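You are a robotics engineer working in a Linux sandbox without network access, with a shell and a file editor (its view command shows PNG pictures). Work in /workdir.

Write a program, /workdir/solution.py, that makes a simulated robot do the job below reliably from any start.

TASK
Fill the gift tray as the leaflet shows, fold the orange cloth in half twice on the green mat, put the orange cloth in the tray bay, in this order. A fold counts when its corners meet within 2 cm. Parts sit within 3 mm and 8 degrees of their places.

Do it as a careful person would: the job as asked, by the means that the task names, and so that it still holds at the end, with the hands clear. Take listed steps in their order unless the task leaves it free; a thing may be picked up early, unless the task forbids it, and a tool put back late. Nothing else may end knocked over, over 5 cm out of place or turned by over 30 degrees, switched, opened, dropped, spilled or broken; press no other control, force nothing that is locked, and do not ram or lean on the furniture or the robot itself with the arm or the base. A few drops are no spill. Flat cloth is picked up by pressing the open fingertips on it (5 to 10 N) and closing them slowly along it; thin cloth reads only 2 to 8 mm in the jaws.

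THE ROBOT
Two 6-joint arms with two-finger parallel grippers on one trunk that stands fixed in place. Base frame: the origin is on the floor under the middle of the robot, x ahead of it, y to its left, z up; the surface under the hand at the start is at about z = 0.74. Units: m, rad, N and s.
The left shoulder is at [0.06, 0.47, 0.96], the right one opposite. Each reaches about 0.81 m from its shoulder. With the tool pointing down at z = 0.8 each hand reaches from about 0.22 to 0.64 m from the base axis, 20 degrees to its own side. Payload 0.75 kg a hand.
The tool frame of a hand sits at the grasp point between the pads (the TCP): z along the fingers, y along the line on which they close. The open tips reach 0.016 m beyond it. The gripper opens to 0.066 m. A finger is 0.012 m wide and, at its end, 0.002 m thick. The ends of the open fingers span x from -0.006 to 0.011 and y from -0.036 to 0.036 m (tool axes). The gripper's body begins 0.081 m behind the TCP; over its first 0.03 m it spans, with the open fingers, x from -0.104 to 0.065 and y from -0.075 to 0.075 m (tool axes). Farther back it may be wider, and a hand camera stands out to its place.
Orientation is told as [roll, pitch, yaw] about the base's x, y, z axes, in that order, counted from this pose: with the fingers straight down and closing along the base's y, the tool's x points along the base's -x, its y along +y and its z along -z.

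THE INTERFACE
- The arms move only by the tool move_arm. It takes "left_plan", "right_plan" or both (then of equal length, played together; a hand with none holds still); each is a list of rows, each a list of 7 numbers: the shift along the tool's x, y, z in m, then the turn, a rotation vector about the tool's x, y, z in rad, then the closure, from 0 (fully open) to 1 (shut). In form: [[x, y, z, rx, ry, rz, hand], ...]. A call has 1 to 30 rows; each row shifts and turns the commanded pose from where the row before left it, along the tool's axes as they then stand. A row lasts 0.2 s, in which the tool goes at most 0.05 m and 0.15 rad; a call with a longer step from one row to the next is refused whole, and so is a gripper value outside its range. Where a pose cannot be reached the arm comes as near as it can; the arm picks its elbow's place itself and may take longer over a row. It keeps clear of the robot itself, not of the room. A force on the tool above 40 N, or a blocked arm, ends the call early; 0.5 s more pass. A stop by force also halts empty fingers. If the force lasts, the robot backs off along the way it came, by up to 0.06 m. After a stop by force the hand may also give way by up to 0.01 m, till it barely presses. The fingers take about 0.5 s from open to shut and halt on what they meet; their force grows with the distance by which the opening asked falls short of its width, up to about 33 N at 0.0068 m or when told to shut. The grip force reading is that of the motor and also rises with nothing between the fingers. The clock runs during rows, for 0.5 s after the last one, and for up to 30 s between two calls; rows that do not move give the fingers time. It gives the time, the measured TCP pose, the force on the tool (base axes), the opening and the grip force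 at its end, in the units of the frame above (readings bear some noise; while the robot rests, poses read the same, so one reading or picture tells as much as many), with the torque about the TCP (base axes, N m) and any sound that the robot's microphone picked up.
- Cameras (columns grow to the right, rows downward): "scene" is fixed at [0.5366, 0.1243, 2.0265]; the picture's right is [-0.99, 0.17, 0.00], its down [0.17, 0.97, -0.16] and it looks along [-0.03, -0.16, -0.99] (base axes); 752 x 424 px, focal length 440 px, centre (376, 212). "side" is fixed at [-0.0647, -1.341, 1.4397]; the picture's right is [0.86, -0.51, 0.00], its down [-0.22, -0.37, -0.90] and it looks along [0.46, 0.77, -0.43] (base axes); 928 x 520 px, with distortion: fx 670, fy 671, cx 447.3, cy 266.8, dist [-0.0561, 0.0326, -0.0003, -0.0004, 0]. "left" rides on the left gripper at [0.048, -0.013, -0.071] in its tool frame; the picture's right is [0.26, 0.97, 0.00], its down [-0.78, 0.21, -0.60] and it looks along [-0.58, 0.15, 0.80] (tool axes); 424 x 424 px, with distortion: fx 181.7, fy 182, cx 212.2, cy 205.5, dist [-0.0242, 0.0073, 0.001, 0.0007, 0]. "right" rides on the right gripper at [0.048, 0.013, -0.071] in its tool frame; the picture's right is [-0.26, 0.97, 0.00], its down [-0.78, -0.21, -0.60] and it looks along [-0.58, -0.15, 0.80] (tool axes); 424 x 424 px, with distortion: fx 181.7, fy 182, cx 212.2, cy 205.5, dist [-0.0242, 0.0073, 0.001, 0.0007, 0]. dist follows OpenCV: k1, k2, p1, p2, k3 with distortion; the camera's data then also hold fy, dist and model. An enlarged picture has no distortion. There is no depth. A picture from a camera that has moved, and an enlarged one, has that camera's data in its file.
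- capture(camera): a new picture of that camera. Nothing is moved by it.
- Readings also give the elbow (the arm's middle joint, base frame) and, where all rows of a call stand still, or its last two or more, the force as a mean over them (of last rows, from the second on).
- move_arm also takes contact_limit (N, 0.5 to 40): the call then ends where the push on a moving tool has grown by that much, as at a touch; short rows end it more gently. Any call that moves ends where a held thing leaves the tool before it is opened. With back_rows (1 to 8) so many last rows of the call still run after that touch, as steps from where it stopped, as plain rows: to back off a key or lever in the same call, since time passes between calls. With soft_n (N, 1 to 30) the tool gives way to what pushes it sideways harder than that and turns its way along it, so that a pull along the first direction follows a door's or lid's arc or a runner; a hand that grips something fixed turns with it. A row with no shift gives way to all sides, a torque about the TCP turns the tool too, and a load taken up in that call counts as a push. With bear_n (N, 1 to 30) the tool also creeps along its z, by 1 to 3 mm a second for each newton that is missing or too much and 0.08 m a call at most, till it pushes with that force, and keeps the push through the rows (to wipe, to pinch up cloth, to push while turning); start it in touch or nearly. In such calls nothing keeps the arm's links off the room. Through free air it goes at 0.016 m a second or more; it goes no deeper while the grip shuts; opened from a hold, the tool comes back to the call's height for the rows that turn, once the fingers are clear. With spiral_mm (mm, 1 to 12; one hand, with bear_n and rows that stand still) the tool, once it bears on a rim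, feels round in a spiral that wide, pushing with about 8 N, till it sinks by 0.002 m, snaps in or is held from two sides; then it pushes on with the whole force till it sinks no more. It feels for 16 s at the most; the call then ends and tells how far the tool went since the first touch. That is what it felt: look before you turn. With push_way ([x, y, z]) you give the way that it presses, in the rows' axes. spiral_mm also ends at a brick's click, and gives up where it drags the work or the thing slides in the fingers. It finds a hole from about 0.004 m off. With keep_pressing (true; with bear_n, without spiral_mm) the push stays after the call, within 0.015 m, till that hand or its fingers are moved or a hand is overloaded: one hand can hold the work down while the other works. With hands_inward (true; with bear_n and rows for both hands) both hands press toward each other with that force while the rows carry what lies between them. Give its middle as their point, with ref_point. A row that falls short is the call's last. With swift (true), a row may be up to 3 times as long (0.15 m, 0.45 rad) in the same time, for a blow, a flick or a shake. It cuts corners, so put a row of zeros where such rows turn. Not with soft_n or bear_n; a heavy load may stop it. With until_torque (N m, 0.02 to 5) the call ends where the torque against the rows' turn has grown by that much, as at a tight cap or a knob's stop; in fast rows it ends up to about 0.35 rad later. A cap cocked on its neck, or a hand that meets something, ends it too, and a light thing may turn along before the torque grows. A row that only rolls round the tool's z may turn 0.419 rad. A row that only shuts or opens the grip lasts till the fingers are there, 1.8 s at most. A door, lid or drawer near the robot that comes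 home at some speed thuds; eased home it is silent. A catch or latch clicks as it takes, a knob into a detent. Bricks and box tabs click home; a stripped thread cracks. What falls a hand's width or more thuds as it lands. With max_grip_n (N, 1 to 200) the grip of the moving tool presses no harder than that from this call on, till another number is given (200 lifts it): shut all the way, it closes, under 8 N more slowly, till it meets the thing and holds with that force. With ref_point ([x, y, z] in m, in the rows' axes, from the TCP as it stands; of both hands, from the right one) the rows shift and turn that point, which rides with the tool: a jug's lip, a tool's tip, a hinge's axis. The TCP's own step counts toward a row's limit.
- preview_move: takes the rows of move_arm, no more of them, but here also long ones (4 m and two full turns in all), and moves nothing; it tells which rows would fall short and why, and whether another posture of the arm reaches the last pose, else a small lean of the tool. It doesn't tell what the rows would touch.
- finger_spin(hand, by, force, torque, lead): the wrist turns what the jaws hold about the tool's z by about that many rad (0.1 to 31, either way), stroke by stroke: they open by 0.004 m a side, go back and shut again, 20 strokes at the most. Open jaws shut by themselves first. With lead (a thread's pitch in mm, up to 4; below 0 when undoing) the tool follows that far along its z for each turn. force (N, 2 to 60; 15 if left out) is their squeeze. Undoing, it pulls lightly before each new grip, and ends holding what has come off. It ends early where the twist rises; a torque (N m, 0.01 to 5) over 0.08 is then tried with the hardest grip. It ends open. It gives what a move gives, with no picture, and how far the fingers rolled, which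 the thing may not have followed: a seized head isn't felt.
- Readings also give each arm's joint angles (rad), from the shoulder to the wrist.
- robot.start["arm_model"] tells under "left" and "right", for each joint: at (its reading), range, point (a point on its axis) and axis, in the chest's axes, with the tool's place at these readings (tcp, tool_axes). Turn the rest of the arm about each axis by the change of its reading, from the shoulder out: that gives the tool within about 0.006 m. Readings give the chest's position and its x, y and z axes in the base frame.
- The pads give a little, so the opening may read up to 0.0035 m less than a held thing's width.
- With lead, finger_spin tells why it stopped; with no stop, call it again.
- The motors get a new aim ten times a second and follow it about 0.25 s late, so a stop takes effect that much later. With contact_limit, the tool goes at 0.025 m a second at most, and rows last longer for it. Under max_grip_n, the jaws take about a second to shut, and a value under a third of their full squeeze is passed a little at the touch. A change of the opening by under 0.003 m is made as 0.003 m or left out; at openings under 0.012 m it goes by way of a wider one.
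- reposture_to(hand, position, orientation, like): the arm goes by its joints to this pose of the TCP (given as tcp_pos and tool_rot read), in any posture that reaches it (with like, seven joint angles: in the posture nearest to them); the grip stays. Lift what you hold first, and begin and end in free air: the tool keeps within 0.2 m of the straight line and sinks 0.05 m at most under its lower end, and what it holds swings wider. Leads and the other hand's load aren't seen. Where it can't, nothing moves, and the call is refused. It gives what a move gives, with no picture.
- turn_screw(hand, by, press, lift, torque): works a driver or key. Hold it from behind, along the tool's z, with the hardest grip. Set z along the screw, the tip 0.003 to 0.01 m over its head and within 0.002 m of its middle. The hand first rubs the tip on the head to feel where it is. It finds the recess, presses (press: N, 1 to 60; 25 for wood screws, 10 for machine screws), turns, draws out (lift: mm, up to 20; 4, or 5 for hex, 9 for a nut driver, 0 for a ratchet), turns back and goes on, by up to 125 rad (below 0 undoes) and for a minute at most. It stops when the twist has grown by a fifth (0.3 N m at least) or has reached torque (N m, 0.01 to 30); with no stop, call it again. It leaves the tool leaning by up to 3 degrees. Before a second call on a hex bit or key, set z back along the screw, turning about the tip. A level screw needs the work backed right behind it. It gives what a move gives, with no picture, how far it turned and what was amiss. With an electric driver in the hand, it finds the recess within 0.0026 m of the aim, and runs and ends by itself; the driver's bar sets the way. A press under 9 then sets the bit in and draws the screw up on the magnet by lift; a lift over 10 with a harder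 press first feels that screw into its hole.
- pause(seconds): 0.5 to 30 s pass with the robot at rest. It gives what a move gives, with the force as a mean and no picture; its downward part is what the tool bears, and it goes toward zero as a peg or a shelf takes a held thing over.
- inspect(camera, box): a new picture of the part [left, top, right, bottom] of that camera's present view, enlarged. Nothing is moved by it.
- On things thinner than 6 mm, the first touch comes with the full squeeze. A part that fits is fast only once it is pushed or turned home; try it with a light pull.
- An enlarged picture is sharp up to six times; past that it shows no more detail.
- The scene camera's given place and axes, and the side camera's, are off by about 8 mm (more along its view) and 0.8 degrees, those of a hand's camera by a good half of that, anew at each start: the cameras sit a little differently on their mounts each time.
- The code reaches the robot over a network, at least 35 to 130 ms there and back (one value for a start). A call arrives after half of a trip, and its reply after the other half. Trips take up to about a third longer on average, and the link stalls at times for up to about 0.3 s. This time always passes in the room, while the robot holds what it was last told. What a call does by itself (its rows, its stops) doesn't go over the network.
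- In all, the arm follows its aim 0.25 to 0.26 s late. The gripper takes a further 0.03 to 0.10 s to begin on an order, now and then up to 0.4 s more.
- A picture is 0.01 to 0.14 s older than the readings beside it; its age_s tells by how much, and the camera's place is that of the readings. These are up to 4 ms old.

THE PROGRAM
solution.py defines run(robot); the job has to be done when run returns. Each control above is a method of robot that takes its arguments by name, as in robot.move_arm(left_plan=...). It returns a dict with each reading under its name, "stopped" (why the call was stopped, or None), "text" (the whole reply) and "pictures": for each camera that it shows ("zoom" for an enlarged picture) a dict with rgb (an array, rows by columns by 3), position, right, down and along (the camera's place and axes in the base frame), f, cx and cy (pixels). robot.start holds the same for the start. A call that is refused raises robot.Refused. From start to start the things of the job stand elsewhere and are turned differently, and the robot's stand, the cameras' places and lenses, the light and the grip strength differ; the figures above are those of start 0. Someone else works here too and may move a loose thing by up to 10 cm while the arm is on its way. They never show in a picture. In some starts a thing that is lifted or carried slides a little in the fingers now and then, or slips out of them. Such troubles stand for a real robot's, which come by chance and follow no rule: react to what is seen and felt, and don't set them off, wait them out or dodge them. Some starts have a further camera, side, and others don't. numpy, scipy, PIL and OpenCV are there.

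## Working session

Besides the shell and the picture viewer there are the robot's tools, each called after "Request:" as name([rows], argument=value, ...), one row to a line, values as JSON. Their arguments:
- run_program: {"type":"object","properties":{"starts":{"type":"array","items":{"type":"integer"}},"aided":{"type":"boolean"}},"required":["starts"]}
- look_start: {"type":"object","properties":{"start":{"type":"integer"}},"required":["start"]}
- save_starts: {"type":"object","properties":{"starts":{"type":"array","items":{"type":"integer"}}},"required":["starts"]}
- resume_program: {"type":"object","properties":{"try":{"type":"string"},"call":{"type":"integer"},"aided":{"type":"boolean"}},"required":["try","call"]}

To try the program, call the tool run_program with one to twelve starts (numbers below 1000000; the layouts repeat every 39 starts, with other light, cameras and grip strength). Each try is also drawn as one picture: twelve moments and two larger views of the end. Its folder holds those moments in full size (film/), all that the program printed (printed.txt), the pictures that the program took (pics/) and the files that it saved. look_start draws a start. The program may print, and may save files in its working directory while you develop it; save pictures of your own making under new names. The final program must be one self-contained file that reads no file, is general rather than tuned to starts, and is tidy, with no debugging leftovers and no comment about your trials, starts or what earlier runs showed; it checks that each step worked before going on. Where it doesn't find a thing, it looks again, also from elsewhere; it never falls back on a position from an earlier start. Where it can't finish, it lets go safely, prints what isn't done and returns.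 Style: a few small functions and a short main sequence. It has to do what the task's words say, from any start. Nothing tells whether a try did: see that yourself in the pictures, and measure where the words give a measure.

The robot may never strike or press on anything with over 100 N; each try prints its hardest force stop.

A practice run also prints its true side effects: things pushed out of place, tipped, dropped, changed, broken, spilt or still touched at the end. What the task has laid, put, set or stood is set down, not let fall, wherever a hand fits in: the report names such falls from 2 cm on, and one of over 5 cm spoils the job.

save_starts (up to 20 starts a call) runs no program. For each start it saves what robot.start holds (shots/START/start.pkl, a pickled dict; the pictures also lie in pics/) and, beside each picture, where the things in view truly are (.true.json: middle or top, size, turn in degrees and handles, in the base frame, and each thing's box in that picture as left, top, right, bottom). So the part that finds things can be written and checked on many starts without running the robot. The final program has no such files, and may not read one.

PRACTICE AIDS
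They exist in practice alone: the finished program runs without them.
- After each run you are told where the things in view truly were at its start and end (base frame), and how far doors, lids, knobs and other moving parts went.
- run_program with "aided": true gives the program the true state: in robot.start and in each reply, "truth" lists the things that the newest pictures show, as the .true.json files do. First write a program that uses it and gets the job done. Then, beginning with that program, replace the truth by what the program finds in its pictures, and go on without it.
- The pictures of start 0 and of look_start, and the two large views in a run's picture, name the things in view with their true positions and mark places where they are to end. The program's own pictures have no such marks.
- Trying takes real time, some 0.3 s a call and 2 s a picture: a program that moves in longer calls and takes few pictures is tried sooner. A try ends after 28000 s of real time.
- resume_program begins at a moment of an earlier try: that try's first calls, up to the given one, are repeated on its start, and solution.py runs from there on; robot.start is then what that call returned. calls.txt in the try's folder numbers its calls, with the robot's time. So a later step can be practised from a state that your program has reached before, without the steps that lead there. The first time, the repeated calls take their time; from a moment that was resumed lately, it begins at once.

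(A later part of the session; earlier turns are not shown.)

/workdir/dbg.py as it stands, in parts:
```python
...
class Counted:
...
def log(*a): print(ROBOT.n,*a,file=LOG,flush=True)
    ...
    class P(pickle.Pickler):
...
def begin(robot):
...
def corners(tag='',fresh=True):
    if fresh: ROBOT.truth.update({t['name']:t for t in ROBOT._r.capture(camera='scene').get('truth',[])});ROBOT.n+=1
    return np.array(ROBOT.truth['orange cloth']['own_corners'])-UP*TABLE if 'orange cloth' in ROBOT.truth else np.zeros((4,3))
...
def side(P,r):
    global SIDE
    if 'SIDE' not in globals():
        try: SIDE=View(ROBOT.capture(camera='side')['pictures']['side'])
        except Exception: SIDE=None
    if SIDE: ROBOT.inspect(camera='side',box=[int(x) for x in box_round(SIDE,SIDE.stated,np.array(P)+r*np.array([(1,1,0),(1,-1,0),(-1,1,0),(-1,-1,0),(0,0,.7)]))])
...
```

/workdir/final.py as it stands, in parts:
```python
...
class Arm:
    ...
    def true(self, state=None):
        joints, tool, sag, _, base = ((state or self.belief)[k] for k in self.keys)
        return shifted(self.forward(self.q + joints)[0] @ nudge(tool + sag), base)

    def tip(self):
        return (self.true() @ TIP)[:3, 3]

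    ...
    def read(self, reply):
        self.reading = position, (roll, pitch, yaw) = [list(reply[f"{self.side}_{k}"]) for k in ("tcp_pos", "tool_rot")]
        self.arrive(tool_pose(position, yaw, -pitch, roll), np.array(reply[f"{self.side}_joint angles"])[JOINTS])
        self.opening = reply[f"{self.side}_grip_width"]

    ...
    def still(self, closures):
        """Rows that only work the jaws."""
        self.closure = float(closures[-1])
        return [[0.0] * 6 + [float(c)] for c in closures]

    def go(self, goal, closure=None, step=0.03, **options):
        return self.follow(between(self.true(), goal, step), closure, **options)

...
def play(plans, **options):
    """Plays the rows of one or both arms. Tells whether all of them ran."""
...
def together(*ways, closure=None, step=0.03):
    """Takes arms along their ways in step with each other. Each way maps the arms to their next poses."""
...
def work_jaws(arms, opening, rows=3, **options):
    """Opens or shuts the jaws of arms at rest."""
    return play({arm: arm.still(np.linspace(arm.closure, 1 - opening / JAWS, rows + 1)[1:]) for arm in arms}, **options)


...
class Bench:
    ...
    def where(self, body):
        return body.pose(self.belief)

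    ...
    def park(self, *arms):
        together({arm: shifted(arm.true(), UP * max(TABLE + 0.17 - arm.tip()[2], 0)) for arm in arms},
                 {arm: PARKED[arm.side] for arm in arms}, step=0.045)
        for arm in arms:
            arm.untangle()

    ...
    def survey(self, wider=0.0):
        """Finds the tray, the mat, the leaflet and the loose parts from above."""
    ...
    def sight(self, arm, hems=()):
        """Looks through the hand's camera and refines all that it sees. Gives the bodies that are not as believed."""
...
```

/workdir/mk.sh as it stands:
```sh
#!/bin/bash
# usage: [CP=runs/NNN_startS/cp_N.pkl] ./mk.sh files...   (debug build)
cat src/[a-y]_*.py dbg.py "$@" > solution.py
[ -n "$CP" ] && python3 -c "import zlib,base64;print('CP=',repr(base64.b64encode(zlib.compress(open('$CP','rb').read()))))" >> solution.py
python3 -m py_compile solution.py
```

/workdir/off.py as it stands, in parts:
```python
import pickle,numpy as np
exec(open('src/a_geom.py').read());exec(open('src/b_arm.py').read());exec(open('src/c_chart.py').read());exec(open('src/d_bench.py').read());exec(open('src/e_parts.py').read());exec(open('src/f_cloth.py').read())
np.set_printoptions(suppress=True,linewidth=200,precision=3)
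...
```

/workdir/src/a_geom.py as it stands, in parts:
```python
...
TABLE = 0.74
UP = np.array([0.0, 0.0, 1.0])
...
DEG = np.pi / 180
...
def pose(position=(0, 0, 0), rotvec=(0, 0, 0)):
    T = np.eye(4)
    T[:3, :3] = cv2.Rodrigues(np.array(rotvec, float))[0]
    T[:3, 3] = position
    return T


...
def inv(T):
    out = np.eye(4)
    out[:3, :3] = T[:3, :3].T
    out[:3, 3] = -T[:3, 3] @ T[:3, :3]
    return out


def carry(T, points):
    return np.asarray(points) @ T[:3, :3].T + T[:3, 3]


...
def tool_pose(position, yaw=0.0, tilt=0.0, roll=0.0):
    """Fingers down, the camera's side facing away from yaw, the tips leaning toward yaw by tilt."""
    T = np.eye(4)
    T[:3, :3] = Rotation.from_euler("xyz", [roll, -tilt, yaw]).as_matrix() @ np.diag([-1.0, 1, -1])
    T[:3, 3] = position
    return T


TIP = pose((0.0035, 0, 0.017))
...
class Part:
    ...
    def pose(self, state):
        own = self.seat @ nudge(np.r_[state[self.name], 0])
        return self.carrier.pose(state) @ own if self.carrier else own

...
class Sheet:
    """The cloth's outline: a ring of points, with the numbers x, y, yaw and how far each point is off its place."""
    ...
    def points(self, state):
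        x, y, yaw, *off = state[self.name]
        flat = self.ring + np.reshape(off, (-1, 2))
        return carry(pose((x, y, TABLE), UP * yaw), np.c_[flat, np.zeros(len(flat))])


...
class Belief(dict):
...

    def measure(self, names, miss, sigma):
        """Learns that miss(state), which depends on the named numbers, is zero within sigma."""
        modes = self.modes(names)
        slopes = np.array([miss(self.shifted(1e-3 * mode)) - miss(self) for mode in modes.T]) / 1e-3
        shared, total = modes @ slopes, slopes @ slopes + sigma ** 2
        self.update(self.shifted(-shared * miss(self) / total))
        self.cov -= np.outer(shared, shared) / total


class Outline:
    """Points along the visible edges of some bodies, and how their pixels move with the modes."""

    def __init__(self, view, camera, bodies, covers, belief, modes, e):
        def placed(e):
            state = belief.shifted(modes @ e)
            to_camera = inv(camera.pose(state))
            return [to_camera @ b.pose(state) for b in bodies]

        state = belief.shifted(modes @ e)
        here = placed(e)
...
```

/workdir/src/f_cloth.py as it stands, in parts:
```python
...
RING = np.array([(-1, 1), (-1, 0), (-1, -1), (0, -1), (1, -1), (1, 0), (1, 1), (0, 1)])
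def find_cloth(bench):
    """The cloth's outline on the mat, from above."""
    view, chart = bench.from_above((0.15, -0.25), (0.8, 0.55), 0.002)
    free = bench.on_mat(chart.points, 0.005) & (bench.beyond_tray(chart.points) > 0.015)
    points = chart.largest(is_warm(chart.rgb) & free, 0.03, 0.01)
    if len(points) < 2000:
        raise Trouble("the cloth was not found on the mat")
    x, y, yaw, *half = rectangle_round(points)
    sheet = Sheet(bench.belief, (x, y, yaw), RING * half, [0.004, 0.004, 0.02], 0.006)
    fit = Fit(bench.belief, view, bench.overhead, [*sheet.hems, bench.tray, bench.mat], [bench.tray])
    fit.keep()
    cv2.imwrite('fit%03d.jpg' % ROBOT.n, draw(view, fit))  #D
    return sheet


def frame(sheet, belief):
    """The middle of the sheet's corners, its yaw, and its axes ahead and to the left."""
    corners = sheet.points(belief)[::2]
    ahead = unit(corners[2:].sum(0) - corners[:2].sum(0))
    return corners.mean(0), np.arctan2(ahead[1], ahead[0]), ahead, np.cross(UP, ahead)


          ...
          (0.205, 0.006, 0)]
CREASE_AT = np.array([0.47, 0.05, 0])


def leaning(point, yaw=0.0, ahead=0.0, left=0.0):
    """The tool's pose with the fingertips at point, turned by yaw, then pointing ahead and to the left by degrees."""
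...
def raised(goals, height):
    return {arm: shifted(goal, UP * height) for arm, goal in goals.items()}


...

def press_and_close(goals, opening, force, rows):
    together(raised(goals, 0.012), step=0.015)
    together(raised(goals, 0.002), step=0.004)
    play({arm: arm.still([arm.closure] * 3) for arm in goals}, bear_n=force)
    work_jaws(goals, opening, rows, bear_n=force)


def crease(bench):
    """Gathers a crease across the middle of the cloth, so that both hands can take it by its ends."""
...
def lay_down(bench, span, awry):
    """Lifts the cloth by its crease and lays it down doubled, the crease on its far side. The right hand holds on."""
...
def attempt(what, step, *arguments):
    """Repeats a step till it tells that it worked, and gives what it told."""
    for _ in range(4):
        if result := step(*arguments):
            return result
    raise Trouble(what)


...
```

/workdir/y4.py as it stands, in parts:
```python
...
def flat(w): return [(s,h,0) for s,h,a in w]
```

```bash
cd /workdir; grep -n "def rel" -B3 -A14 runs/138_start0/solution.py | cut -c1-260; for d in runs/137_start* runs/138_start*; do echo $d; grep -a -E "\* (low|seen|press|shut|FOLD1|no)" $d/log.txt | cut -c1-140; done
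```

```text
1526-_pc=press_and_close
1527-def press_and_close(goals,opening,force,rows):
1528-    b=BENCH;sh=SHEET[-1]
1529:    def rel(tag):
1530-        C=corners();P=sh.points(b.belief);_,_,ah,le=frame(sh,b.belief);out=[]
1531-        for a in goals:
1532-            i=(0,6) if a is b.left else (2,4);j=(0,3) if a is b.left else (1,2)
1533-            mid=P[list(i)].mean(0) if len(goals)>1 else P[::2].mean(0)
1534-            out+=[a.side[0],'%.1f'%(1e3*(a.tip()-mid)@ah),'z%.0f'%(1e3*(a.tip()[2]-TABLE)),'roll %.1f'%(np.arcsin(a.true()[2,1])/DEG),'w%.0f'%(1e3*a.opening),'C',*['%.0f'%(1e3*(C[k]-C0[k])@ah) for k in j]]
1535-        log('*',tag,*out)
1536-    C0=corners()
1537-    together(raised(goals, 0.012), step=0.015);rel('low')
1538-    import copy;keep=copy.deepcopy((dict(b.belief),b.belief.cov))
1539-    for a in goals: b.sight(a,sh.hems)
1540-    rel('seen')
1541-    together(raised(goals, 0.002), step=0.004)
1542-    play({arm: arm.still([arm.closure] * 3) for arm in goals}, bear_n=force);rel('press')
1543-    for a in goals: a.look()
runs/137_start0
206 * FOLD1 0.297 right (313,-24,1) (-4,13,1) left (318,314,1) (21,11,1) w [0.0204, 0.0016]
runs/137_start16
200 * FOLD1 0.294 right (312,-27,1) (-1,0,1) left (304,311,1) (-4,-4,1) w [0.0196, 0.0016]
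runs/137_start20
249 * FOLD1 0.293 right (312,-33,1) (5,6,1) left (304,304,1) (7,2,1) w [0.0196, 0.0016]
runs/137_start26
212 * no pinch [0.0, 0.0017]
228 * FOLD1 0.291 right (319,-26,0) (-10,7,0) left (320,311,1) (-11,2,1) w [0.0199, 0.0017]
runs/137_start37
203 * FOLD1 0.288 right (311,-30,1) (6,3,1) left (309,310,0) (-6,3,0) w [0.0194, 0.0018]
runs/137_start9
219 * FOLD1 0.292 right (323,-30,1) (8,-1,1) left (318,306,1) (5,-5,1) w [0.0197, 0.0017]
runs/138_start0
17 * low l 1.6 z12 roll -0.2 w50 C 0 0
19 * seen l 0.3 z11 roll -0.2 w50 C 0 0
22 * press l 1.5 z1 roll 0.4 w50 C 1 -0
25 * shut l 1.6 z1 roll 0.5 w8 C 7 -1
37 * low l -0.7 z10 roll -0.2 w42 C 0 0 r 2.1 z11 roll -0.5 w42 C 0 0
40 * seen l -1.9 z9 roll -0.5 w42 C 0 0 r 1.6 z11 roll -0.6 w42 C 0 0
43 * press l 0.3 z1 roll -0.1 w42 C -1 1 r 2.7 z4 roll -0.2 w42 C 1 1
47 * shut l 0.7 z1 roll -0.2 w2 C 21 -26 r 4.4 z4 roll -0.1 w2 C 28 -19
54 * FOLD1 0.291 right (308,-27,1) (-3,6,1) left (306,310,1) (-3,1,1) w [0.0196, 0.0016]
runs/138_start2
17 * low l -1.5 z13 roll -0.2 w50 C 0 0
19 * seen l -1.4 z13 roll -0.2 w50 C 0 0
22 * press l 1.6 z2 roll 0.6 w50 C 0 0
25 * shut l 2.5 z2 roll 0.7 w8 C 10 2
37 * low l 1.0 z11 roll 0.1 w42 C 0 0 r 0.8 z10 roll -0.4 w42 C 0 0
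40 * seen l 0.6 z13 roll -0.6 w42 C 0 0 r 1.9 z10 roll -0.2 w42 C 0 0
43 * press l 0.7 z4 roll 0.2 w42 C -2 0 r -1.3 z4 roll 0.2 w42 C 1 0
47 * shut l -0.9 z4 roll 0.4 w0 C 22 -6 r -0.2 z4 roll -0.3 w0 C 19 -23
49 * no pinch [0.0, 0.0]
59 * low l -1.6 z11 roll -0.3 w42 C 0 0 r -0.9 z10 roll 0.0 w42 C 0 0
62 * seen l -1.8 z11 roll -0.4 w42 C 0 0 r 0.6 z9 roll 0.1 w42 C 0 0
65 * press l 1.1 z2 roll 0.4 w42 C -1 0 r -0.1 z4 roll -0.1 w42 C 0 0
69 * shut l 1.8 z2 roll 0.4 w2 C 20 -19 r 1.0 z4 roll -0.2 w2 C 17 -19
76 * FOLD1 0.294 right (324,-31,0) (-21,10,0) left (314,306,1) (-5,6,1) w [0.0196, 0.0018]
runs/138_start21
17 * low l 1.2 z12 roll -0.0 w50 C 0 0
19 * seen l 0.2 z11 roll 0.1 w50 C 0 0
22 * press l 2.1 z6 roll 0.4 w50 C 0 0
25 * shut l 3.0 z6 roll 0.6 w8 C 3 -5
37 * low l 2.2 z15 roll 0.5 w42 C 0 0 r 3.6 z12 roll -0.7 w42 C 0 0
40 * seen l 0.9 z14 roll 0.5 w42 C 0 0 r 4.2 z11 roll -0.6 w42 C 0 0
43 * press l 1.4 z2 roll 0.0 w42 C 0 1 r 0.8 z5 roll -0.1 w42 C 0 0
47 * shut l 4.1 z3 roll 0.5 w2 C 25 -21 r 0.6 z5 roll -0.2 w2 C 27 -27
54 * FOLD1 0.290 right (310,-30,1) (0,2,1) left (288,308,1) (-9,1,1) w [0.0198, 0.0015]
runs/138_start26
17 * low l -4.0 z11 roll -0.2 w50 C 0 0
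19 * seen l -2.6 z9 roll -0.0 w50 C 0 0
22 * press l 3.4 z3 roll 0.8 w50 C 1 1
25 * shut l 7.0 z3 roll 1.3 w8 C 13 -4
37 * low l -0.3 z14 roll -0.1 w42 C 0 0 r -0.4 z14 roll -0.3 w42 C 0 0
40 * seen l 0.2 z13 roll 0.0 w42 C 0 0 r 0.6 z13 roll -0.2 w42 C 0 0
43 * press l 1.8 z2 roll 0.5 w42 C 1 1 r 0.3 z4 roll -0.1 w42 C 1 2
47 * shut l 3.1 z2 roll 0.9 w2 C 24 -8 r 4.4 z5 roll -0.6 w2 C 32 -18
54 * FOLD1 0.292 right (309,-32,1) (12,6,1) left (298,301,1) (-1,-4,1) w [0.0196, 0.0017]
runs/138_start30
17 * low l 1.4 z12 roll 0.3 w50 C 0 0
19 * seen l 1.8 z11 roll 0.4 w50 C 0 0
22 * press l -0.7 z2 roll 0.2 w50 C 0 0
25 * shut l -0.7 z2 roll 0.0 w7 C 6 -5
37 * low l 0.2 z12 roll -0.1 w42 C 0 0 r 3.0 z10 roll 0.1 w42 C 0 0
40 * seen l 1.0 z11 roll -0.2 w42 C 0 0 r 2.6 z9 roll -0.1 w42 C 0 0
43 * press l 0.3 z2 roll 0.3 w42 C 0 0 r 2.2 z3 roll -0.3 w42 C 0 -0
47 * shut l -0.8 z2 roll 0.2 w2 C 24 -26 r 1.9 z3 roll -0.2 w2 C 33 -32
54 * FOLD1 0.295 right (316,-24,1) (7,2,1) left (306,314,1) (0,0,1) w [0.0195, 0.0015]
runs/138_start37
17 * low l 0.8 z13 roll 0.5 w50 C 0 0
19 * seen l 0.6 z12 roll 0.6 w50 C 0 0
22 * press l 1.9 z2 roll 0.5 w50 C 0 0
25 * shut l 5.1 z2 roll 0.8 w7 C 9 -1
37 * low l 3.0 z13 roll 0.2 w42 C 0 0 r -0.9 z14 roll -0.3 w42 C 0 0
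40 * seen l 3.0 z12 roll 0.1 w42 C 0 0 r 0.5 z13 roll -0.3 w42 C 0 0
43 * press l 0.6 z2 roll 0.2 w42 C 0 -0 r 0.1 z5 roll -0.0 w42 C 0 0
47 * shut l 0.2 z2 roll 0.3 w1 C 27 -25 r -0.4 z5 roll -0.0 w1 C 25 -25
54 * FOLD1 0.290 right (314,-29,1) (1,8,1) left (303,306,1) (0,1,1) w [0.0194, 0.0018]
```

```bash
cd /workdir; cp src/f_cloth.py old/f_cloth_168.py; python3 - <<'E'
p='src/f_cloth.py'; s=open(p).read()
s=s.replace('''    sheet = Sheet(bench.belief, (x, y, yaw), RING * half, [0.004, 0.004, 0.02], 0.006)
''','''    ring, flat = RING * half, carry(inv(pose((x, y, 0), UP * yaw)), points)[:, :2]
    gaps = np.linalg.norm(ring[:, None] - flat, axis=-1)
    ring = np.where(gaps.min(1, keepdims=True) > 0.014, flat[gaps.argmin(1)], ring)
    sheet = Sheet(bench.belief, (x, y, yaw), ring, [0.004, 0.004, 0.02], 0.006)
''')
s=s.replace('''def press_and_close(goals, opening, force, rows):
''','''def press_and_close(goals, opening, force, rows):
    goals = {arm: goal @ TIP @ pose(rotvec=(WRIST_GIVE[arm.side], 0, 0)) @ inv(TIP) for arm, goal in goals.items()}
''')
s=s.replace('''CREASE_AT = np.array([0.47, 0.05, 0])
''','''CREASE_AT = np.array([0.47, 0.05, 0])
# How far a hand that presses on the cloth tips over, lifting one of its fingers.
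WRIST_GIVE = {"left": 0.8 * DEG, "right": 0.0}
''')
open(p,'w').write(s)
p='src/a_geom.py'; s=open(p).read()
a=s.index('\n    def measure(self'); b=s.index('\n\nclass Outline')
s=s[:a]+s[b:]
open(p,'w').write(s)
E
sed -n 348,358p src/a_geom.py
cat > x169.py <<'E'
CREASE_AT=np.array([.47,.14,0])
def press_and_close(goals,opening,force,rows):
    b=BENCH;sh=SHEET[-1]
    goals = {arm: goal @ TIP @ pose(rotvec=(WRIST_GIVE[arm.side], 0, 0)) @ inv(TIP) for arm, goal in goals.items()}
    def rel(tag,fresh=False):
        C=corners() if fresh else C0;P=sh.points(b.belief);_,_,ah,le=frame(sh,b.belief);out=[]
        for a in goals:
            i=(0,6) if a is b.left else (2,4);j=(0,3) if a is b.left else (1,2)
            mid=P[list(i)].mean(0) if len(goals)>1 else P[::2].mean(0)
            out+=[a.side[0],'%.1f'%(1e3*(a.tip()-mid)@ah),'z%.0f'%(1e3*(a.tip()[2]-TABLE)),'roll %.1f'%(np.arcsin(a.true()[2,1])/DEG)]
            if fresh: out+=['w%.0f'%(1e3*a.opening),'C',*['%.0f'%(1e3*(C[k]-C0[k])@ah) for k in j]]
        log('#',tag,*out)
    C0=corners(fresh=False)
    together(raised(goals, 0.012), step=0.015);rel('low')
    together(raised(goals, 0.002), step=0.004);rel('down')
    play({arm: arm.still([arm.closure] * 3) for arm in goals}, bear_n=force);rel('press')
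    work_jaws(goals, opening, rows, bear_n=force);rel('shut',True)
SHEET=[];_fc=find_cloth
def find_cloth(b): SHEET.append(_fc(b));return SHEET[-1]
def run(robot):
    global BENCH
    BENCH=b=begin(robot);b.park(*b.arms);b.survey()
    x,y=b.belief['tray'][:2]
    for p,yaw,tilt in(((.32,y,.93),0,10),((.38,y+.17,.9),60,0)):
        b.right.go(tool_pose(p,yaw*DEG,tilt*DEG),step=.045);b.sight(b.right)
    b.park(b.right)
    try:
        crease(b);span,awry=attempt('',take_by_crease,b);lay_down(b,span,awry)
    except Trouble as e: print(e)
E
./mk.sh x169.py
```

```text
        root = np.linalg.cholesky(self.cov[np.ix_(rows, rows)] + 1e-14 * np.eye(len(rows)))
        return np.linalg.solve(root, self.cov[rows]).T

    def shifted(self, change):
        return {name: self[name] + change[slot] for name, slot in self.slots.items()}


class Outline:
    """Points along the visible edges of some bodies, and how their pixels move with the modes."""

    def __init__(self, view, camera, bodies, covers, belief, modes, e):
```

Request:
run_program(starts=[0,3,4,8,11,16,27,29,35,10], aided=true)

```text
start 0: the program ran to its end; ended at 70 s after 37 calls; force stops 0; side effects: gift cloth is still touched; picture: runs/169_start0/film.png
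truly, at the start (base frame, m): incense stand middle [0.468, -0.21, 0.757], turned -124.0 degrees; blue powder jar middle [0.315, -0.227, 0.765], turned -81.0 degrees; brass bell middle [0.558, -0.192, 0.779], turned -79.0 degrees; green powder jar middle [0.501, -0.125, 0.765], turned -156.0 degrees; brass candlestick middle [0.375, -0.098, 0.763], turned -52.0 degrees; white candle middle [0.251, -0.197, 0.765], turned 13.0 degrees; stubby incense stick middle [0.426, -0.217, 0.758], turned 46.0 degrees; orange cloth middle [0.4, 0.147, 0.742], its own corners [[0.238, 0.32, 0.74], [0.222, -0.01, 0.74], [0.561, -0.027, 0.74], [0.578, 0.303, 0.74]], 100% lying open; green mat top [0.547, -0.08, 0.74], turned -90.0 degrees; tray bay top [0.365, -0.385, 0.745], turned -90.0 degrees; red-lined gift tray middle [0.396, -0.385, 0.752], turned -90.0 degrees
truly, at the end (base frame, m): incense stand middle [0.468, -0.21, 0.757], turned -124.0 degrees; blue powder jar middle [0.315, -0.227, 0.765], turned -81.0 degrees; brass bell middle [0.558, -0.192, 0.779], turned -79.0 degrees; green powder jar middle [0.501, -0.125, 0.765], turned -156.0 degrees; brass candlestick middle [0.373, -0.098, 0.763], turned -51.0 degrees; white candle middle [0.251, -0.197, 0.765], turned 13.0 degrees; stubby incense stick middle [0.426, -0.217, 0.758], turned 46.0 degrees; orange cloth middle [0.408, 0.139, 0.742], its own corners [[0.326, 0.309, 0.741], [0.334, -0.03, 0.74], [0.34, -0.032, 0.74], [0.333, 0.306, 0.74]], 47% lying open; green mat top [0.547, -0.08, 0.74], turned -90.0 degrees; tray bay top [0.365, -0.385, 0.745], turned -90.0 degrees; red-lined gift tray middle [0.396, -0.385, 0.752], turned -90.0 degrees; leaflet middle [0.763, -0.252, 0.873], turned -88.0 degrees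; floor fan vanes middle [0.447, 0.785, 0.99], turned to 0.0 degrees (shut 0.0, open 180.0)
truly, parts that move: floor fan vanes turns from 0 (shut) to 180 (open) degrees: 0 at the start, 0 to 0 on the way, 0 at the end; teal box lid flap turns from 90 (shut) to 0 (open) degrees: 0 at the start, 0 to 0 on the way, 0 at the end

start 3: the program ran to its end; ended at 72 s after 37 calls; force stops 0; side effects: gift cloth is still touched; picture: runs/169_start3/film.png
truly, at the start (base frame, m): incense stand middle [0.62, -0.163, 0.757], turned -153.0 degrees; blue powder jar middle [0.48, -0.106, 0.765], turned 157.0 degrees; brass bell middle [0.618, -0.253, 0.779], turned -177.0 degrees; green powder jar middle [0.402, -0.19, 0.765], turned -41.0 degrees; brass candlestick middle [0.265, -0.113, 0.763], turned -52.0 degrees; white candle middle [0.465, -0.172, 0.765], turned 46.0 degrees; stubby incense stick middle [0.464, -0.232, 0.758], turned 93.0 degrees; orange cloth middle [0.448, 0.125, 0.742], its own corners [[0.253, 0.258, 0.74], [0.308, -0.067, 0.74], [0.644, -0.01, 0.74], [0.588, 0.316, 0.74]], 100% lying open; green mat top [0.547, -0.08, 0.74], turned -90.0 degrees; tray bay top [0.365, -0.385, 0.745], turned -90.0 degrees; red-lined gift tray middle [0.396, -0.385, 0.752], turned -90.0 degrees; leaflet middle [0.757, -0.158, 0.873], turned -89.0 degrees
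truly, at the end (base frame, m): incense stand middle [0.62, -0.163, 0.757], turned -153.0 degrees; blue powder jar middle [0.482, -0.102, 0.765], turned 156.0 degrees; brass bell middle [0.618, -0.253, 0.779], turned -177.0 degrees; green powder jar middle [0.402, -0.19, 0.765], turned -41.0 degrees; brass candlestick middle [0.265, -0.113, 0.763], turned -52.0 degrees; white candle middle [0.465, -0.172, 0.765], turned 46.0 degrees; stubby incense stick middle [0.464, -0.232, 0.758], turned 93.0 degrees; orange cloth middle [0.406, 0.138, 0.742], its own corners [[0.322, 0.306, 0.741], [0.336, -0.031, 0.746], [0.342, -0.035, 0.74], [0.324, 0.297, 0.74]], 45% lying open; green mat top [0.547, -0.08, 0.74], turned -90.0 degrees; tray bay top [0.365, -0.385, 0.745], turned -90.0 degrees; leaflet middle [0.757, -0.158, 0.873], turned -89.0 degrees; red-lined gift tray middle [0.396, -0.385, 0.752], turned -90.0 degrees; floor fan vanes middle [0.447, 0.785, 0.99], turned to 0.0 degrees (shut 0.0, open 180.0)
truly, parts that move: floor fan vanes turns from 0 (shut) to 180 (open) degrees: 0 at the start, 0 to 0 on the way, 0 at the end; teal box lid flap turns from 90 (shut) to 0 (open) degrees: 0 at the start, 0 to 0 on the way, 0 at the end

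start 4: the program ran to its end; ended at 85 s after 37 calls; force stops 0; side effects: gift cloth is still touched; picture: runs/169_start4/film.png
truly, at the start (base frame, m): incense stand middle [0.59, -0.137, 0.757], turned 95.0 degrees; blue powder jar middle [0.322, -0.124, 0.765], turned 82.0 degrees; brass bell middle [0.39, -0.111, 0.779], turned -34.0 degrees; green powder jar middle [0.518, -0.048, 0.765], turned -55.0 degrees; brass candlestick middle [0.321, -0.058, 0.763], turned -177.0 degrees; white candle middle [0.411, -0.001, 0.765], turned 153.0 degrees; stubby incense stick middle [0.364, 0.001, 0.758], turned -146.0 degrees; orange cloth middle [0.451, 0.258, 0.742], its own corners [[0.299, 0.439, 0.74], [0.265, 0.111, 0.74], [0.603, 0.075, 0.74], [0.637, 0.404, 0.74]], 100% lying open; green mat top [0.547, 0.02, 0.74], turned -90.0 degrees; tray bay top [0.365, -0.285, 0.745], turned -90.0 degrees; red-lined gift tray middle [0.396, -0.285, 0.752], turned -90.0 degrees
truly, at the end (base frame, m): incense stand middle [0.59, -0.137, 0.757], turned 95.0 degrees; blue powder jar middle [0.322, -0.124, 0.765], turned 82.0 degrees; brass bell middle [0.39, -0.111, 0.779], turned -34.0 degrees; green powder jar middle [0.518, -0.048, 0.765], turned -55.0 degrees; brass candlestick middle [0.321, -0.058, 0.763], turned -177.0 degrees; white candle middle [0.411, -0.001, 0.765], turned 153.0 degrees; stubby incense stick middle [0.364, 0.001, 0.758], turned -146.0 degrees; orange cloth middle [0.408, 0.135, 0.749], its own corners [[0.323, 0.301, 0.74], [0.359, -0.017, 0.81], [0.365, -0.018, 0.809], [0.335, 0.295, 0.74]], 43% lying open; green mat top [0.547, 0.02, 0.74], turned -90.0 degrees; tray bay top [0.365, -0.285, 0.745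], turned -90.0 degrees; red-lined gift tray middle [0.396, -0.285, 0.752], turned -90.0 degrees; leaflet middle [0.786, -0.18, 0.873], turned -92.0 degrees
truly, parts that move: teal box lid flap turns from 90 (shut) to 0 (open) degrees: 0 at the start, 0 to 0 on the way, 0 at the end; teal box left lid wing turns from 90 (shut) to 0 (open) degrees: 0 at the start, 0 to 0 on the way, 0 at the end; teal box lid turns from 90 (shut) to 0 (open) degrees: 0 at the start, 0 to 0 on the way, 0 at the end

start 8: the program ran to its end; ended at 94 s after 49 calls; force stops 0; side effects: gift cloth is still touched; picture: runs/169_start8/film.png
truly, at the start (base frame, m): incense stand middle [0.596, -0.095, 0.757], turned 161.0 degrees; blue powder jar middle [0.394, -0.145, 0.765], turned -51.0 degrees; brass bell middle [0.511, -0.171, 0.779], turned -92.0 degrees; green powder jar middle [0.437, -0.217, 0.765], turned 135.0 degrees; brass candlestick middle [0.368, -0.21, 0.763], turned 116.0 degrees; white candle middle [0.586, -0.235, 0.765], turned 67.0 degrees; stubby incense stick middle [0.305, -0.158, 0.758], turned 50.0 degrees; orange cloth middle [0.426, 0.134, 0.742], its own corners [[0.266, 0.308, 0.74], [0.246, -0.021, 0.74], [0.586, -0.042, 0.74], [0.605, 0.288, 0.74]], 100% lying open; green mat top [0.547, -0.08, 0.74], turned -90.0 degrees; tray bay top [0.365, -0.385, 0.745], turned -90.0 degrees; red-lined gift tray middle [0.396, -0.385, 0.752], turned -90.0 degrees; leaflet middle [0.772, -0.271, 0.873], turned -84.0 degrees
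truly, at the end (base frame, m): incense stand middle [0.596, -0.095, 0.757], turned 161.0 degrees; blue powder jar middle [0.394, -0.145, 0.765], turned -51.0 degrees; brass bell middle [0.511, -0.171, 0.779], turned -92.0 degrees; green powder jar middle [0.437, -0.217, 0.765], turned 135.0 degrees; brass candlestick middle [0.368, -0.21, 0.763], turned 116.0 degrees; white candle middle [0.586, -0.235, 0.765], turned 67.0 degrees; stubby incense stick middle [0.305, -0.158, 0.758], turned 50.0 degrees; orange cloth middle [0.414, 0.128, 0.743], its own corners [[0.375, 0.308, 0.74], [0.363, -0.028, 0.741], [0.353, -0.06, 0.74], [0.288, 0.268, 0.74]], 48% lying open; green mat top [0.547, -0.08, 0.74], turned -90.0 degrees; tray bay top [0.365, -0.385, 0.745], turned -90.0 degrees; red-lined gift tray middle [0.396, -0.385, 0.752], turned -90.0 degrees; floor fan vanes middle [0.447, 0.785, 0.99], turned to 0.0 degrees (shut 0.0, open 180.0); leaflet middle [0.772, -0.271, 0.873], turned -84.0 degrees
truly, parts that move: floor fan vanes turns from 0 (shut) to 180 (open) degrees: 0 at the start, 0 to 0 on the way, 0 at the end; teal box lid flap turns from 90 (shut) to 0 (open) degrees: 0 at the start, 0 to 0 on the way, 0 at the end

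start 11: the program ran to its end; ended at 92 s after 49 calls; force stops 0; side effects: gift cloth is still touched; picture: runs/169_start11/film.png
truly, at the start (base frame, m): incense stand middle [0.62, -0.087, 0.757], turned -108.0 degrees; blue powder jar middle [0.3, -0.13, 0.765], turned 100.0 degrees; brass bell middle [0.538, -0.169, 0.779], turned 63.0 degrees; green powder jar middle [0.324, -0.194, 0.765], turned 10.0 degrees; brass candlestick middle [0.454, -0.22, 0.763], turned 96.0 degrees; white candle middle [0.49, -0.103, 0.765], turned -101.0 degrees; stubby incense stick middle [0.591, -0.135, 0.758], turned -67.0 degrees; orange cloth middle [0.433, 0.137, 0.742], its own corners [[0.223, 0.247, 0.74], [0.316, -0.069, 0.74], [0.643, 0.026, 0.74], [0.55, 0.343, 0.74]], 100% lying open; green mat top [0.547, -0.08, 0.74], turned -90.0 degrees; tray bay top [0.365, -0.385, 0.745], turned -90.0 degrees; red-lined gift tray middle [0.396, -0.385, 0.752], turned -90.0 degrees; leaflet middle [0.77, -0.23, 0.873], turned -87.0 degrees
truly, at the end (base frame, m): incense stand middle [0.62, -0.087, 0.757], turned -108.0 degrees; blue powder jar middle [0.3, -0.13, 0.765], turned 100.0 degrees; brass bell middle [0.538, -0.169, 0.779], turned 63.0 degrees; green powder jar middle [0.324, -0.194, 0.765], turned 10.0 degrees; brass candlestick middle [0.454, -0.22, 0.763], turned 96.0 degrees; white candle middle [0.503, -0.135, 0.75], turned -159.0 degrees; stubby incense stick middle [0.591, -0.135, 0.758], turned -67.0 degrees; orange cloth middle [0.408, 0.136, 0.742], its own corners [[0.323, 0.302, 0.741], [0.34, -0.033, 0.741], [0.348, -0.04, 0.74], [0.326, 0.297, 0.74]], 46% lying open; green mat top [0.547, -0.08, 0.74], turned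 -90.0 degrees; tray bay top [0.365, -0.385, 0.745], turned -90.0 degrees; leaflet middle [0.77, -0.23, 0.873], turned -87.0 degrees; red-lined gift tray middle [0.396, -0.385, 0.752], turned -90.0 degrees; floor fan vanes middle [0.447, 0.785, 0.99], turned to 0.0 degrees (shut 0.0, open 180.0)
truly, parts that move: floor fan vanes turns from 0 (shut) to 180 (open) degrees: 0 at the start, 0 to 0 on the way, 0 at the end; teal box lid flap turns from 90 (shut) to 0 (open) degrees: 0 at the start, 0 to 0 on the way, 0 at the end

start 16: the program ran to its end; ended at 76 s after 37 calls; force stops 0; side effects: gift cloth is still touched; picture: runs/169_start16/film.png
truly, at the start (base frame, m): incense stand middle [0.435, 0.005, 0.757], turned 19.0 degrees; blue powder jar middle [0.38, -0.052, 0.765], turned -39.0 degrees; brass bell middle [0.481, -0.104, 0.779], turned -53.0 degrees; green powder jar middle [0.547, -0.015, 0.765], turned -46.0 degrees; brass candlestick middle [0.306, -0.022, 0.763], turned -83.0 degrees; white candle middle [0.238, -0.02, 0.765], turned 129.0 degrees; stubby incense stick middle [0.274, -0.094, 0.758], turned -152.0 degrees; orange cloth middle [0.434, 0.256, 0.742], its own corners [[0.285, 0.439, 0.74], [0.245, 0.112, 0.74], [0.583, 0.071, 0.74], [0.622, 0.399, 0.74]], 100% lying open; green mat top [0.547, 0.02, 0.74], turned -90.0 degrees; tray bay top [0.365, -0.285, 0.745], turned -90.0 degrees; red-lined gift tray middle [0.396, -0.285, 0.752], turned -90.0 degrees
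truly, at the end (base frame, m): incense stand middle [0.435, 0.004, 0.753], turned 68.0 degrees; blue powder jar middle [0.381, -0.054, 0.765], turned -37.0 degrees; brass bell middle [0.481, -0.104, 0.779], turned -53.0 degrees; green powder jar middle [0.547, -0.015, 0.765], turned -46.0 degrees; brass candlestick middle [0.306, -0.022, 0.763], turned -83.0 degrees; white candle middle [0.238, -0.02, 0.765], turned 129.0 degrees; stubby incense stick middle [0.274, -0.094, 0.758], turned -152.0 degrees; orange cloth middle [0.416, 0.135, 0.746], its own corners [[0.325, 0.298, 0.741], [0.366, -0.038, 0.743], [0.369, -0.04, 0.747], [0.329, 0.294, 0.74]], 43% lying open; green mat top [0.547, 0.02, 0.74], turned -90.0 degrees; tray bay top [0.365, -0.285, 0.745], turned -90.0 degrees; red-lined gift tray middle [0.396, -0.285, 0.752], turned -90.0 degrees; leaflet middle [0.756, -0.107, 0.873], turned -95.0 degrees
truly, parts that move: teal box lid flap turns from 90 (shut) to 0 (open) degrees: 0 at the start, 0 to 0 on the way, 0 at the end; teal box left lid wing turns from 90 (shut) to 0 (open) degrees: 0 at the start, 0 to 0 on the way, 0 at the end; teal box lid turns from 90 (shut) to 0 (open) degrees: 0 at the start, 0 to 0 on the way, 0 at the end

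start 27: the program ran to its end; ended at 153 s after 73 calls; force stops 0; side effects: gift cloth is still touched; picture: runs/169_start27/film.png
truly, at the start (base frame, m): incense stand middle [0.525, -0.314, 0.757], turned -153.0 degrees; blue powder jar middle [0.499, -0.257, 0.765], turned -121.0 degrees; brass bell middle [0.665, -0.249, 0.779], turned 115.0 degrees; green powder jar middle [0.668, -0.36, 0.765], turned 100.0 degrees; brass candlestick middle [0.395, -0.237, 0.763], turned -125.0 degrees; white candle middle [0.453, -0.316, 0.765], turned 129.0 degrees; stubby incense stick middle [0.568, -0.272, 0.758], turned 13.0 degrees; orange cloth middle [0.486, 0.018, 0.742], its own corners [[0.305, 0.17, 0.74], [0.327, -0.158, 0.74], [0.667, -0.136, 0.74], [0.644, 0.193, 0.74]], 100% lying open; green mat top [0.597, -0.18, 0.74], turned -90.0 degrees; tray bay top [0.415, -0.485, 0.745], turned -90.0 degrees; red-lined gift tray middle [0.446, -0.485, 0.752], turned -90.0 degrees
truly, at the end (base frame, m): incense stand middle [0.525, -0.314, 0.757], turned -153.0 degrees; blue powder jar middle [0.499, -0.257, 0.765], turned -121.0 degrees; brass bell middle [0.665, -0.249, 0.779], turned 115.0 degrees; green powder jar middle [0.668, -0.36, 0.765], turned 100.0 degrees; brass candlestick middle [0.395, -0.237, 0.763], turned -125.0 degrees; white candle middle [0.453, -0.316, 0.765], turned 129.0 degrees; stubby incense stick middle [0.568, -0.272, 0.758], turned 13.0 degrees; orange cloth middle [0.443, 0.129, 0.744], its own corners [[0.361, 0.292, 0.74], [0.391, -0.038, 0.74], [0.409, -0.049, 0.74], [0.36, 0.27, 0.741]], 33% lying open; green mat top [0.597, -0.18, 0.74], turned -90.0 degrees; tray bay top [0.415, -0.485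, 0.745], turned -90.0 degrees; floor fan vanes middle [0.497, 0.684, 0.99], turned to 0.0 degrees (shut 0.0, open 180.0)
truly, parts that move: floor fan vanes turns from 0 (shut) to 180 (open) degrees: 0 at the start, 0 to 0 on the way, 0 at the end

start 29: the program ran to its end; ended at 65 s after 37 calls; force stops 0; side effects: gift cloth is still touched; picture: runs/169_start29/film.png
truly, at the start (base frame, m): incense stand middle [0.589, -0.304, 0.757], turned 52.0 degrees; blue powder jar middle [0.352, -0.187, 0.765], turned 125.0 degrees; brass bell middle [0.457, -0.207, 0.779], turned 42.0 degrees; green powder jar middle [0.599, -0.182, 0.765], turned -13.0 degrees; brass candlestick middle [0.388, -0.115, 0.763], turned -11.0 degrees; white candle middle [0.519, -0.111, 0.765], turned 59.0 degrees; stubby incense stick middle [0.542, -0.153, 0.758], turned 24.0 degrees; orange cloth middle [0.423, 0.166, 0.742], its own corners [[0.227, 0.298, 0.74], [0.284, -0.026, 0.74], [0.619, 0.032, 0.74], [0.562, 0.357, 0.74]], 100% lying open; green mat top [0.547, -0.08, 0.74], turned -90.0 degrees; tray bay top [0.365, -0.385, 0.745], turned -90.0 degrees; red-lined gift tray middle [0.396, -0.385, 0.752], turned -90.0 degrees; leaflet middle [0.765, -0.33, 0.873], turned -95.0 degrees
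truly, at the end (base frame, m): incense stand middle [0.589, -0.304, 0.757], turned 52.0 degrees; blue powder jar middle [0.352, -0.187, 0.765], turned 125.0 degrees; brass bell middle [0.457, -0.207, 0.779], turned 42.0 degrees; green powder jar middle [0.599, -0.182, 0.765], turned -13.0 degrees; brass candlestick middle [0.388, -0.115, 0.763], turned -11.0 degrees; white candle middle [0.519, -0.111, 0.765], turned 59.0 degrees; stubby incense stick middle [0.542, -0.153, 0.758], turned 24.0 degrees; orange cloth middle [0.411, 0.135, 0.742], its own corners [[0.327, 0.301, 0.741], [0.344, -0.036, 0.741], [0.344, -0.038, 0.74], [0.333, 0.299, 0.74]], 46% lying open; green mat top [0.547, -0.08, 0.74], turned -90.0 degrees; tray bay top [0.365, -0.385, 0.745], turned -90.0 degrees; red-lined gift tray middle [0.396, -0.385, 0.752], turned -90.0 degrees; floor fan vanes middle [0.447, 0.784, 0.99], turned to 0.0 degrees (shut 0.0, open 180.0); leaflet middle [0.765, -0.33, 0.873], turned -95.0 degrees
truly, parts that move: floor fan vanes turns from 0 (shut) to 180 (open) degrees: 0 at the start, 0 to 0 on the way, 0 at the end; teal box lid flap turns from 90 (shut) to 0 (open) degrees: 0 at the start, 0 to 0 on the way, 0 at the end

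start 35: the program ran to its end; ended at 74 s after 37 calls; force stops 0; side effects: gift cloth is still touched; picture: runs/169_start35/film.png
truly, at the start (base frame, m): incense stand middle [0.51, -0.214, 0.757], turned -70.0 degrees; blue powder jar middle [0.274, -0.192, 0.765], turned -10.0 degrees; brass bell middle [0.597, -0.267, 0.779], turned -163.0 degrees; green powder jar middle [0.403, -0.1, 0.765], turned -155.0 degrees; brass candlestick middle [0.296, -0.119, 0.763], turned -66.0 degrees; white candle middle [0.409, -0.196, 0.765], turned 29.0 degrees; stubby incense stick middle [0.552, -0.153, 0.758], turned -42.0 degrees; orange cloth middle [0.467, 0.124, 0.742], its own corners [[0.285, 0.275, 0.74], [0.31, -0.054, 0.74], [0.649, -0.029, 0.74], [0.624, 0.301, 0.74]], 100% lying open; green mat top [0.547, -0.08, 0.74], turned -90.0 degrees; tray bay top [0.365, -0.385, 0.745], turned -90.0 degrees; red-lined gift tray middle [0.396, -0.385, 0.752], turned -90.0 degrees
truly, at the end (base frame, m): incense stand middle [0.51, -0.214, 0.757], turned -70.0 degrees; blue powder jar middle [0.274, -0.192, 0.765], turned -10.0 degrees; brass bell middle [0.597, -0.267, 0.779], turned -163.0 degrees; green powder jar middle [0.403, -0.1, 0.765], turned -155.0 degrees; brass candlestick middle [0.296, -0.119, 0.763], turned -66.0 degrees; white candle middle [0.409, -0.196, 0.765], turned 29.0 degrees; stubby incense stick middle [0.552, -0.153, 0.758], turned -42.0 degrees; orange cloth middle [0.411, 0.131, 0.742], its own corners [[0.321, 0.297, 0.74], [0.342, -0.041, 0.74], [0.347, -0.043, 0.74], [0.334, 0.295, 0.74]], 47% lying open; green mat top [0.547, -0.08, 0.74], turned -90.0 degrees; tray bay top [0.365, -0.385,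 0.745], turned -90.0 degrees; leaflet middle [0.748, -0.219, 0.873], turned -92.0 degrees; red-lined gift tray middle [0.396, -0.385, 0.752], turned -90.0 degrees; floor fan vanes middle [0.447, 0.784, 0.99], turned to 0.0 degrees (shut 0.0, open 180.0)
truly, parts that move: floor fan vanes turns from 0 (shut) to 180 (open) degrees: 0 at the start, 0 to 0 on the way, 0 at the end; teal box lid flap turns from 90 (shut) to 0 (open) degrees: 0 at the start, 0 to 0 on the way, 0 at the end

start 10: the program ran to its end; ended at 66 s after 37 calls; force stops 0; side effects: gift cloth is still touched; picture: runs/169_start10/film.png
truly, at the start (base frame, m): incense stand middle [0.627, -0.197, 0.757], turned 24.0 degrees; blue powder jar middle [0.541, -0.144, 0.765], turned 61.0 degrees; brass bell middle [0.46, -0.102, 0.779], turned -118.0 degrees; green powder jar middle [0.437, -0.186, 0.765], turned 178.0 degrees; brass candlestick middle [0.341, -0.19, 0.763], turned -173.0 degrees; white candle middle [0.496, -0.208, 0.765], turned 152.0 degrees; stubby incense stick middle [0.576, -0.222, 0.758], turned -118.0 degrees; orange cloth middle [0.398, 0.139, 0.742], its own corners [[0.218, 0.293, 0.74], [0.238, -0.036, 0.74], [0.577, -0.017, 0.74], [0.558, 0.313, 0.74]], 100% lying open; green mat top [0.547, -0.08, 0.74], turned -90.0 degrees; tray bay top [0.365, -0.385, 0.745], turned -90.0 degrees; red-lined gift tray middle [0.396, -0.385, 0.752], turned -90.0 degrees
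truly, at the end (base frame, m): incense stand middle [0.627, -0.197, 0.757], turned 24.0 degrees; blue powder jar middle [0.541, -0.144, 0.765], turned 61.0 degrees; brass bell middle [0.46, -0.102, 0.779], turned -118.0 degrees; green powder jar middle [0.437, -0.186, 0.765], turned 178.0 degrees; brass candlestick middle [0.341, -0.19, 0.763], turned -173.0 degrees; white candle middle [0.496, -0.208, 0.765], turned 152.0 degrees; stubby incense stick middle [0.576, -0.222, 0.758], turned -118.0 degrees; orange cloth middle [0.405, 0.14, 0.743], its own corners [[0.317, 0.306, 0.741], [0.339, -0.031, 0.741], [0.339, -0.033, 0.74], [0.329, 0.306, 0.74]], 47% lying open; green mat top [0.547, -0.08, 0.74], turned -90.0 degrees; tray bay top [0.365, -0.385, 0.745], turned -90.0 degrees; floor fan vanes middle [0.447, 0.785, 0.99], turned to 0.0 degrees (shut 0.0, open 180.0); red-lined gift tray middle [0.396, -0.385, 0.752], turned -90.0 degrees; leaflet middle [0.78, -0.278, 0.873], turned -92.0 degrees
truly, parts that move: floor fan vanes turns from 0 (shut) to 180 (open) degrees: 0 at the start, 0 to 0 on the way, 0 at the end; teal box lid flap turns from 90 (shut) to 0 (open) degrees: 0 at the start, 0 to 0 on the way, 0 at the end
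```

```bash
cd /workdir; for d in runs/169_start*; do echo $d; grep -a -E "[#*] (down|press|shut|FOLD1|no)" $d/log.txt | cut -c1-140; done
```

```text
runs/169_start0
16 # down l 0.6 z2 roll -0.5
17 # press l 1.6 z2 roll -0.3
19 # shut l 2.5 z2 roll -0.1 w7 C 6 -4
29 # down l 1.0 z2 roll -0.5 r 2.4 z8 roll 0.3
30 # press l 1.5 z2 roll -0.4 r 2.3 z8 roll 0.2
32 # shut l 3.5 z2 roll -0.1 w2 C 18 -25 r 0.4 z7 roll 0.5 w2 C 12 -11
37 * FOLD1 0.295 right (337,-31,0) (-6,2,0) left (330,308,1) (-7,3,1) w [0.0196, 0.0016]
runs/169_start10
16 # down l 1.3 z2 roll -0.7
17 # press l 2.5 z2 roll -0.4
19 # shut l 6.1 z2 roll 0.1 w8 C 9 -2
29 # down l 1.6 z2 roll -0.8 r 2.0 z6 roll -0.3
30 # press l 1.9 z2 roll -0.7 r 2.2 z6 roll -0.3
32 # shut l 4.4 z2 roll -0.5 w2 C 20 -22 r 3.6 z6 roll -0.4 w2 C 33 -19
37 * FOLD1 0.290 right (339,-32,1) (0,2,1) left (323,306,1) (-12,0,1) w [0.0198, 0.0018]
runs/169_start11
16 # down l 1.9 z13 roll -0.4
17 # press l 1.1 z13 roll -0.5
19 # shut l 2.9 z13 roll -0.7 w7 C 6 -5
29 # down l 3.1 z9 roll -0.3 r 6.3 z22 roll -1.4
30 # press l 1.1 z10 roll -0.8 r 1.2 z21 roll -0.8
32 # shut l 0.2 z9 roll -0.9 w2 C 14 -28 r 1.7 z19 roll 0.0 w0 C -0 0
32 * no pinch [0.0016, 0.0]
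41 # down l 2.6 z8 roll -0.5 r 1.6 z7 roll -0.5
42 # press l 0.9 z9 roll -0.9 r 1.6 z7 roll -0.4
44 # shut l 0.8 z8 roll -0.7 w2 C 6 -25 r 2.6 z7 roll -0.5 w2 C 42 -21
49 * FOLD1 0.294 right (344,-37,1) (-8,7,1) left (324,300,1) (-3,5,1) w [0.0196, 0.0016]
runs/169_start16
16 # down l -1.0 z1 roll -1.0
17 # press l -0.2 z1 roll -1.0
19 # shut l 3.7 z1 roll -0.3 w7 C -5 -6
29 # down l 1.4 z2 roll -0.5 r 1.1 z6 roll -0.2
30 # press l 1.9 z1 roll -0.3 r 1.4 z6 roll -0.2
32 # shut l 1.7 z1 roll -0.6 w2 C 17 -30 r 1.7 z6 roll -0.0 w2 C 23 -27
37 * FOLD1 0.290 right (368,-39,5) (-3,2,-4) left (327,296,1) (-4,4,1) w [0.0196, 0.0016]
runs/169_start27
16 # down l 2.3 z6 roll -0.2
17 # press l 4.6 z2 roll -0.1
19 # shut l 8.5 z2 roll 0.6 w8 C 7 -6
29 # down l 0.0 z2 roll -0.8 r 4.4 z6 roll -0.6
30 # press l 0.9 z1 roll -0.6 r 4.4 z5 roll -0.6
32 # shut l 3.6 z1 roll -0.5 w0 C 10 -19 r 1.9 z5 roll -0.5 w2 C 25 -32
32 * no pinch [0.0, 0.0017]
41 # down l 1.7 z1 roll -0.7 r 2.8 z6 roll -0.9
42 # press l 2.4 z1 roll -0.3 r 3.0 z5 roll -0.8
44 # shut l 4.5 z1 roll -0.1 w0 C 19 -22 r 4.4 z5 roll -1.0 w2 C 24 -14
44 * no pinch [0.0, 0.0019]
53 # down l 0.3 z1 roll -1.1 r 2.8 z5 roll -0.2
54 # press l 1.4 z1 roll -0.8 r 2.9 z5 roll -0.2
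56 # shut l 3.2 z0 roll -0.7 w0 C -3 -24 r 6.2 z5 roll -0.4 w2 C 28 -19
56 * no pinch [0.0, 0.0019]
65 # down l 0.4 z2 roll -1.0 r 2.8 z5 roll -0.5
66 # press l 1.3 z1 roll -0.8 r 3.0 z5 roll -0.5
68 # shut l 3.7 z1 roll -0.6 w2 C 1 -16 r 5.9 z5 roll -1.1 w2 C 32 -20
73 * FOLD1 0.287 right (400,-44,0) (-18,11,0) left (360,281,1) (0,22,-1) w [0.0197, 0.0019]
runs/169_start29
16 # down l 1.6 z2 roll -0.6
17 # press l 2.3 z2 roll -0.3
19 # shut l 4.2 z2 roll -0.1 w7 C 3 -5
29 # down l 0.4 z3 roll -0.7 r 1.1 z6 roll -0.1
30 # press l 0.4 z2 roll -0.7 r 1.3 z6 roll -0.1
32 # shut l 0.2 z2 roll -0.7 w2 C 14 -30 r 3.5 z6 roll -0.5 w2 C 34 -19
37 * FOLD1 0.293 right (344,-37,1) (0,2,1) left (330,300,1) (-6,2,1) w [0.0196, 0.0016]
runs/169_start3
16 # down l 0.3 z2 roll -0.9
17 # press l 0.3 z2 roll -0.8
19 # shut l 1.2 z2 roll -0.6 w9 C 4 -6
29 # down l 1.1 z2 roll -1.2 r 5.2 z13 roll -0.1
30 # press l 3.0 z2 roll -0.7 r 4.4 z12 roll 0.2
32 # shut l 4.6 z2 roll -0.1 w2 C 24 -22 r 3.5 z13 roll -0.2 w2 C 15 -5
37 * FOLD1 0.292 right (339,-33,3) (-6,4,6) left (323,302,1) (-2,9,1) w [0.0196, 0.0018]
runs/169_start35
16 # down l -0.1 z2 roll -0.9
17 # press l 2.3 z1 roll -0.7
19 # shut l 6.7 z1 roll -0.0 w7 C 5 -3
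29 # down l 3.2 z3 roll -0.4 r 1.3 z6 roll -0.4
30 # press l 3.2 z2 roll -0.3 r 1.5 z6 roll -0.4
32 # shut l 4.3 z1 roll 0.1 w2 C 19 -32 r 5.7 z6 roll -0.8 w2 C 40 -21
37 * FOLD1 0.291 right (344,-42,0) (-5,2,0) left (328,296,0) (-13,2,0) w [0.0196, 0.0015]
runs/169_start4
16 # down l -0.4 z2 roll -0.9
17 # press l 0.1 z2 roll -0.7
19 # shut l 1.4 z2 roll -0.2 w7 C 3 -6
29 # down l 0.9 z2 roll -0.7 r 1.8 z6 roll -0.1
30 # press l 0.9 z2 roll -0.7 r 2.7 z6 roll -0.2
32 # shut l -0.5 z2 roll -1.0 w2 C 11 -31 r 3.4 z6 roll -0.3 w2 C 29 -25
37 * FOLD1 0.286 right (362,-18,70) (-6,1,0) left (329,298,0) (-12,6,0) w [0.0195, 0.0018]
runs/169_start8
16 # down l 0.3 z1 roll -0.9
17 # press l 0.8 z1 roll -0.7
19 # shut l 2.4 z1 roll -0.4 w8 C 2 -5
29 # down l 0.8 z1 roll -0.9 r 3.2 z5 roll -0.3
30 # press l 1.3 z1 roll -0.7 r 3.3 z5 roll -0.3
32 # shut l 2.2 z1 roll -0.3 w0 C 3 -24 r 3.3 z5 roll -0.5 w0 C 18 -21
32 * no pinch [0.0, 0.0]
41 # down l 1.1 z2 roll -0.6 r 2.3 z6 roll -0.3
42 # press l 1.0 z2 roll -0.5 r 2.4 z6 roll -0.3
44 # shut l 1.2 z1 roll -0.6 w1 C 15 -13 r 3.4 z5 roll -0.3 w2 C 32 -22
49 * FOLD1 0.294 right (358,-44,1) (10,32,1) left (332,288,0) (87,40,0) w [0.0204, 0.0016]
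```

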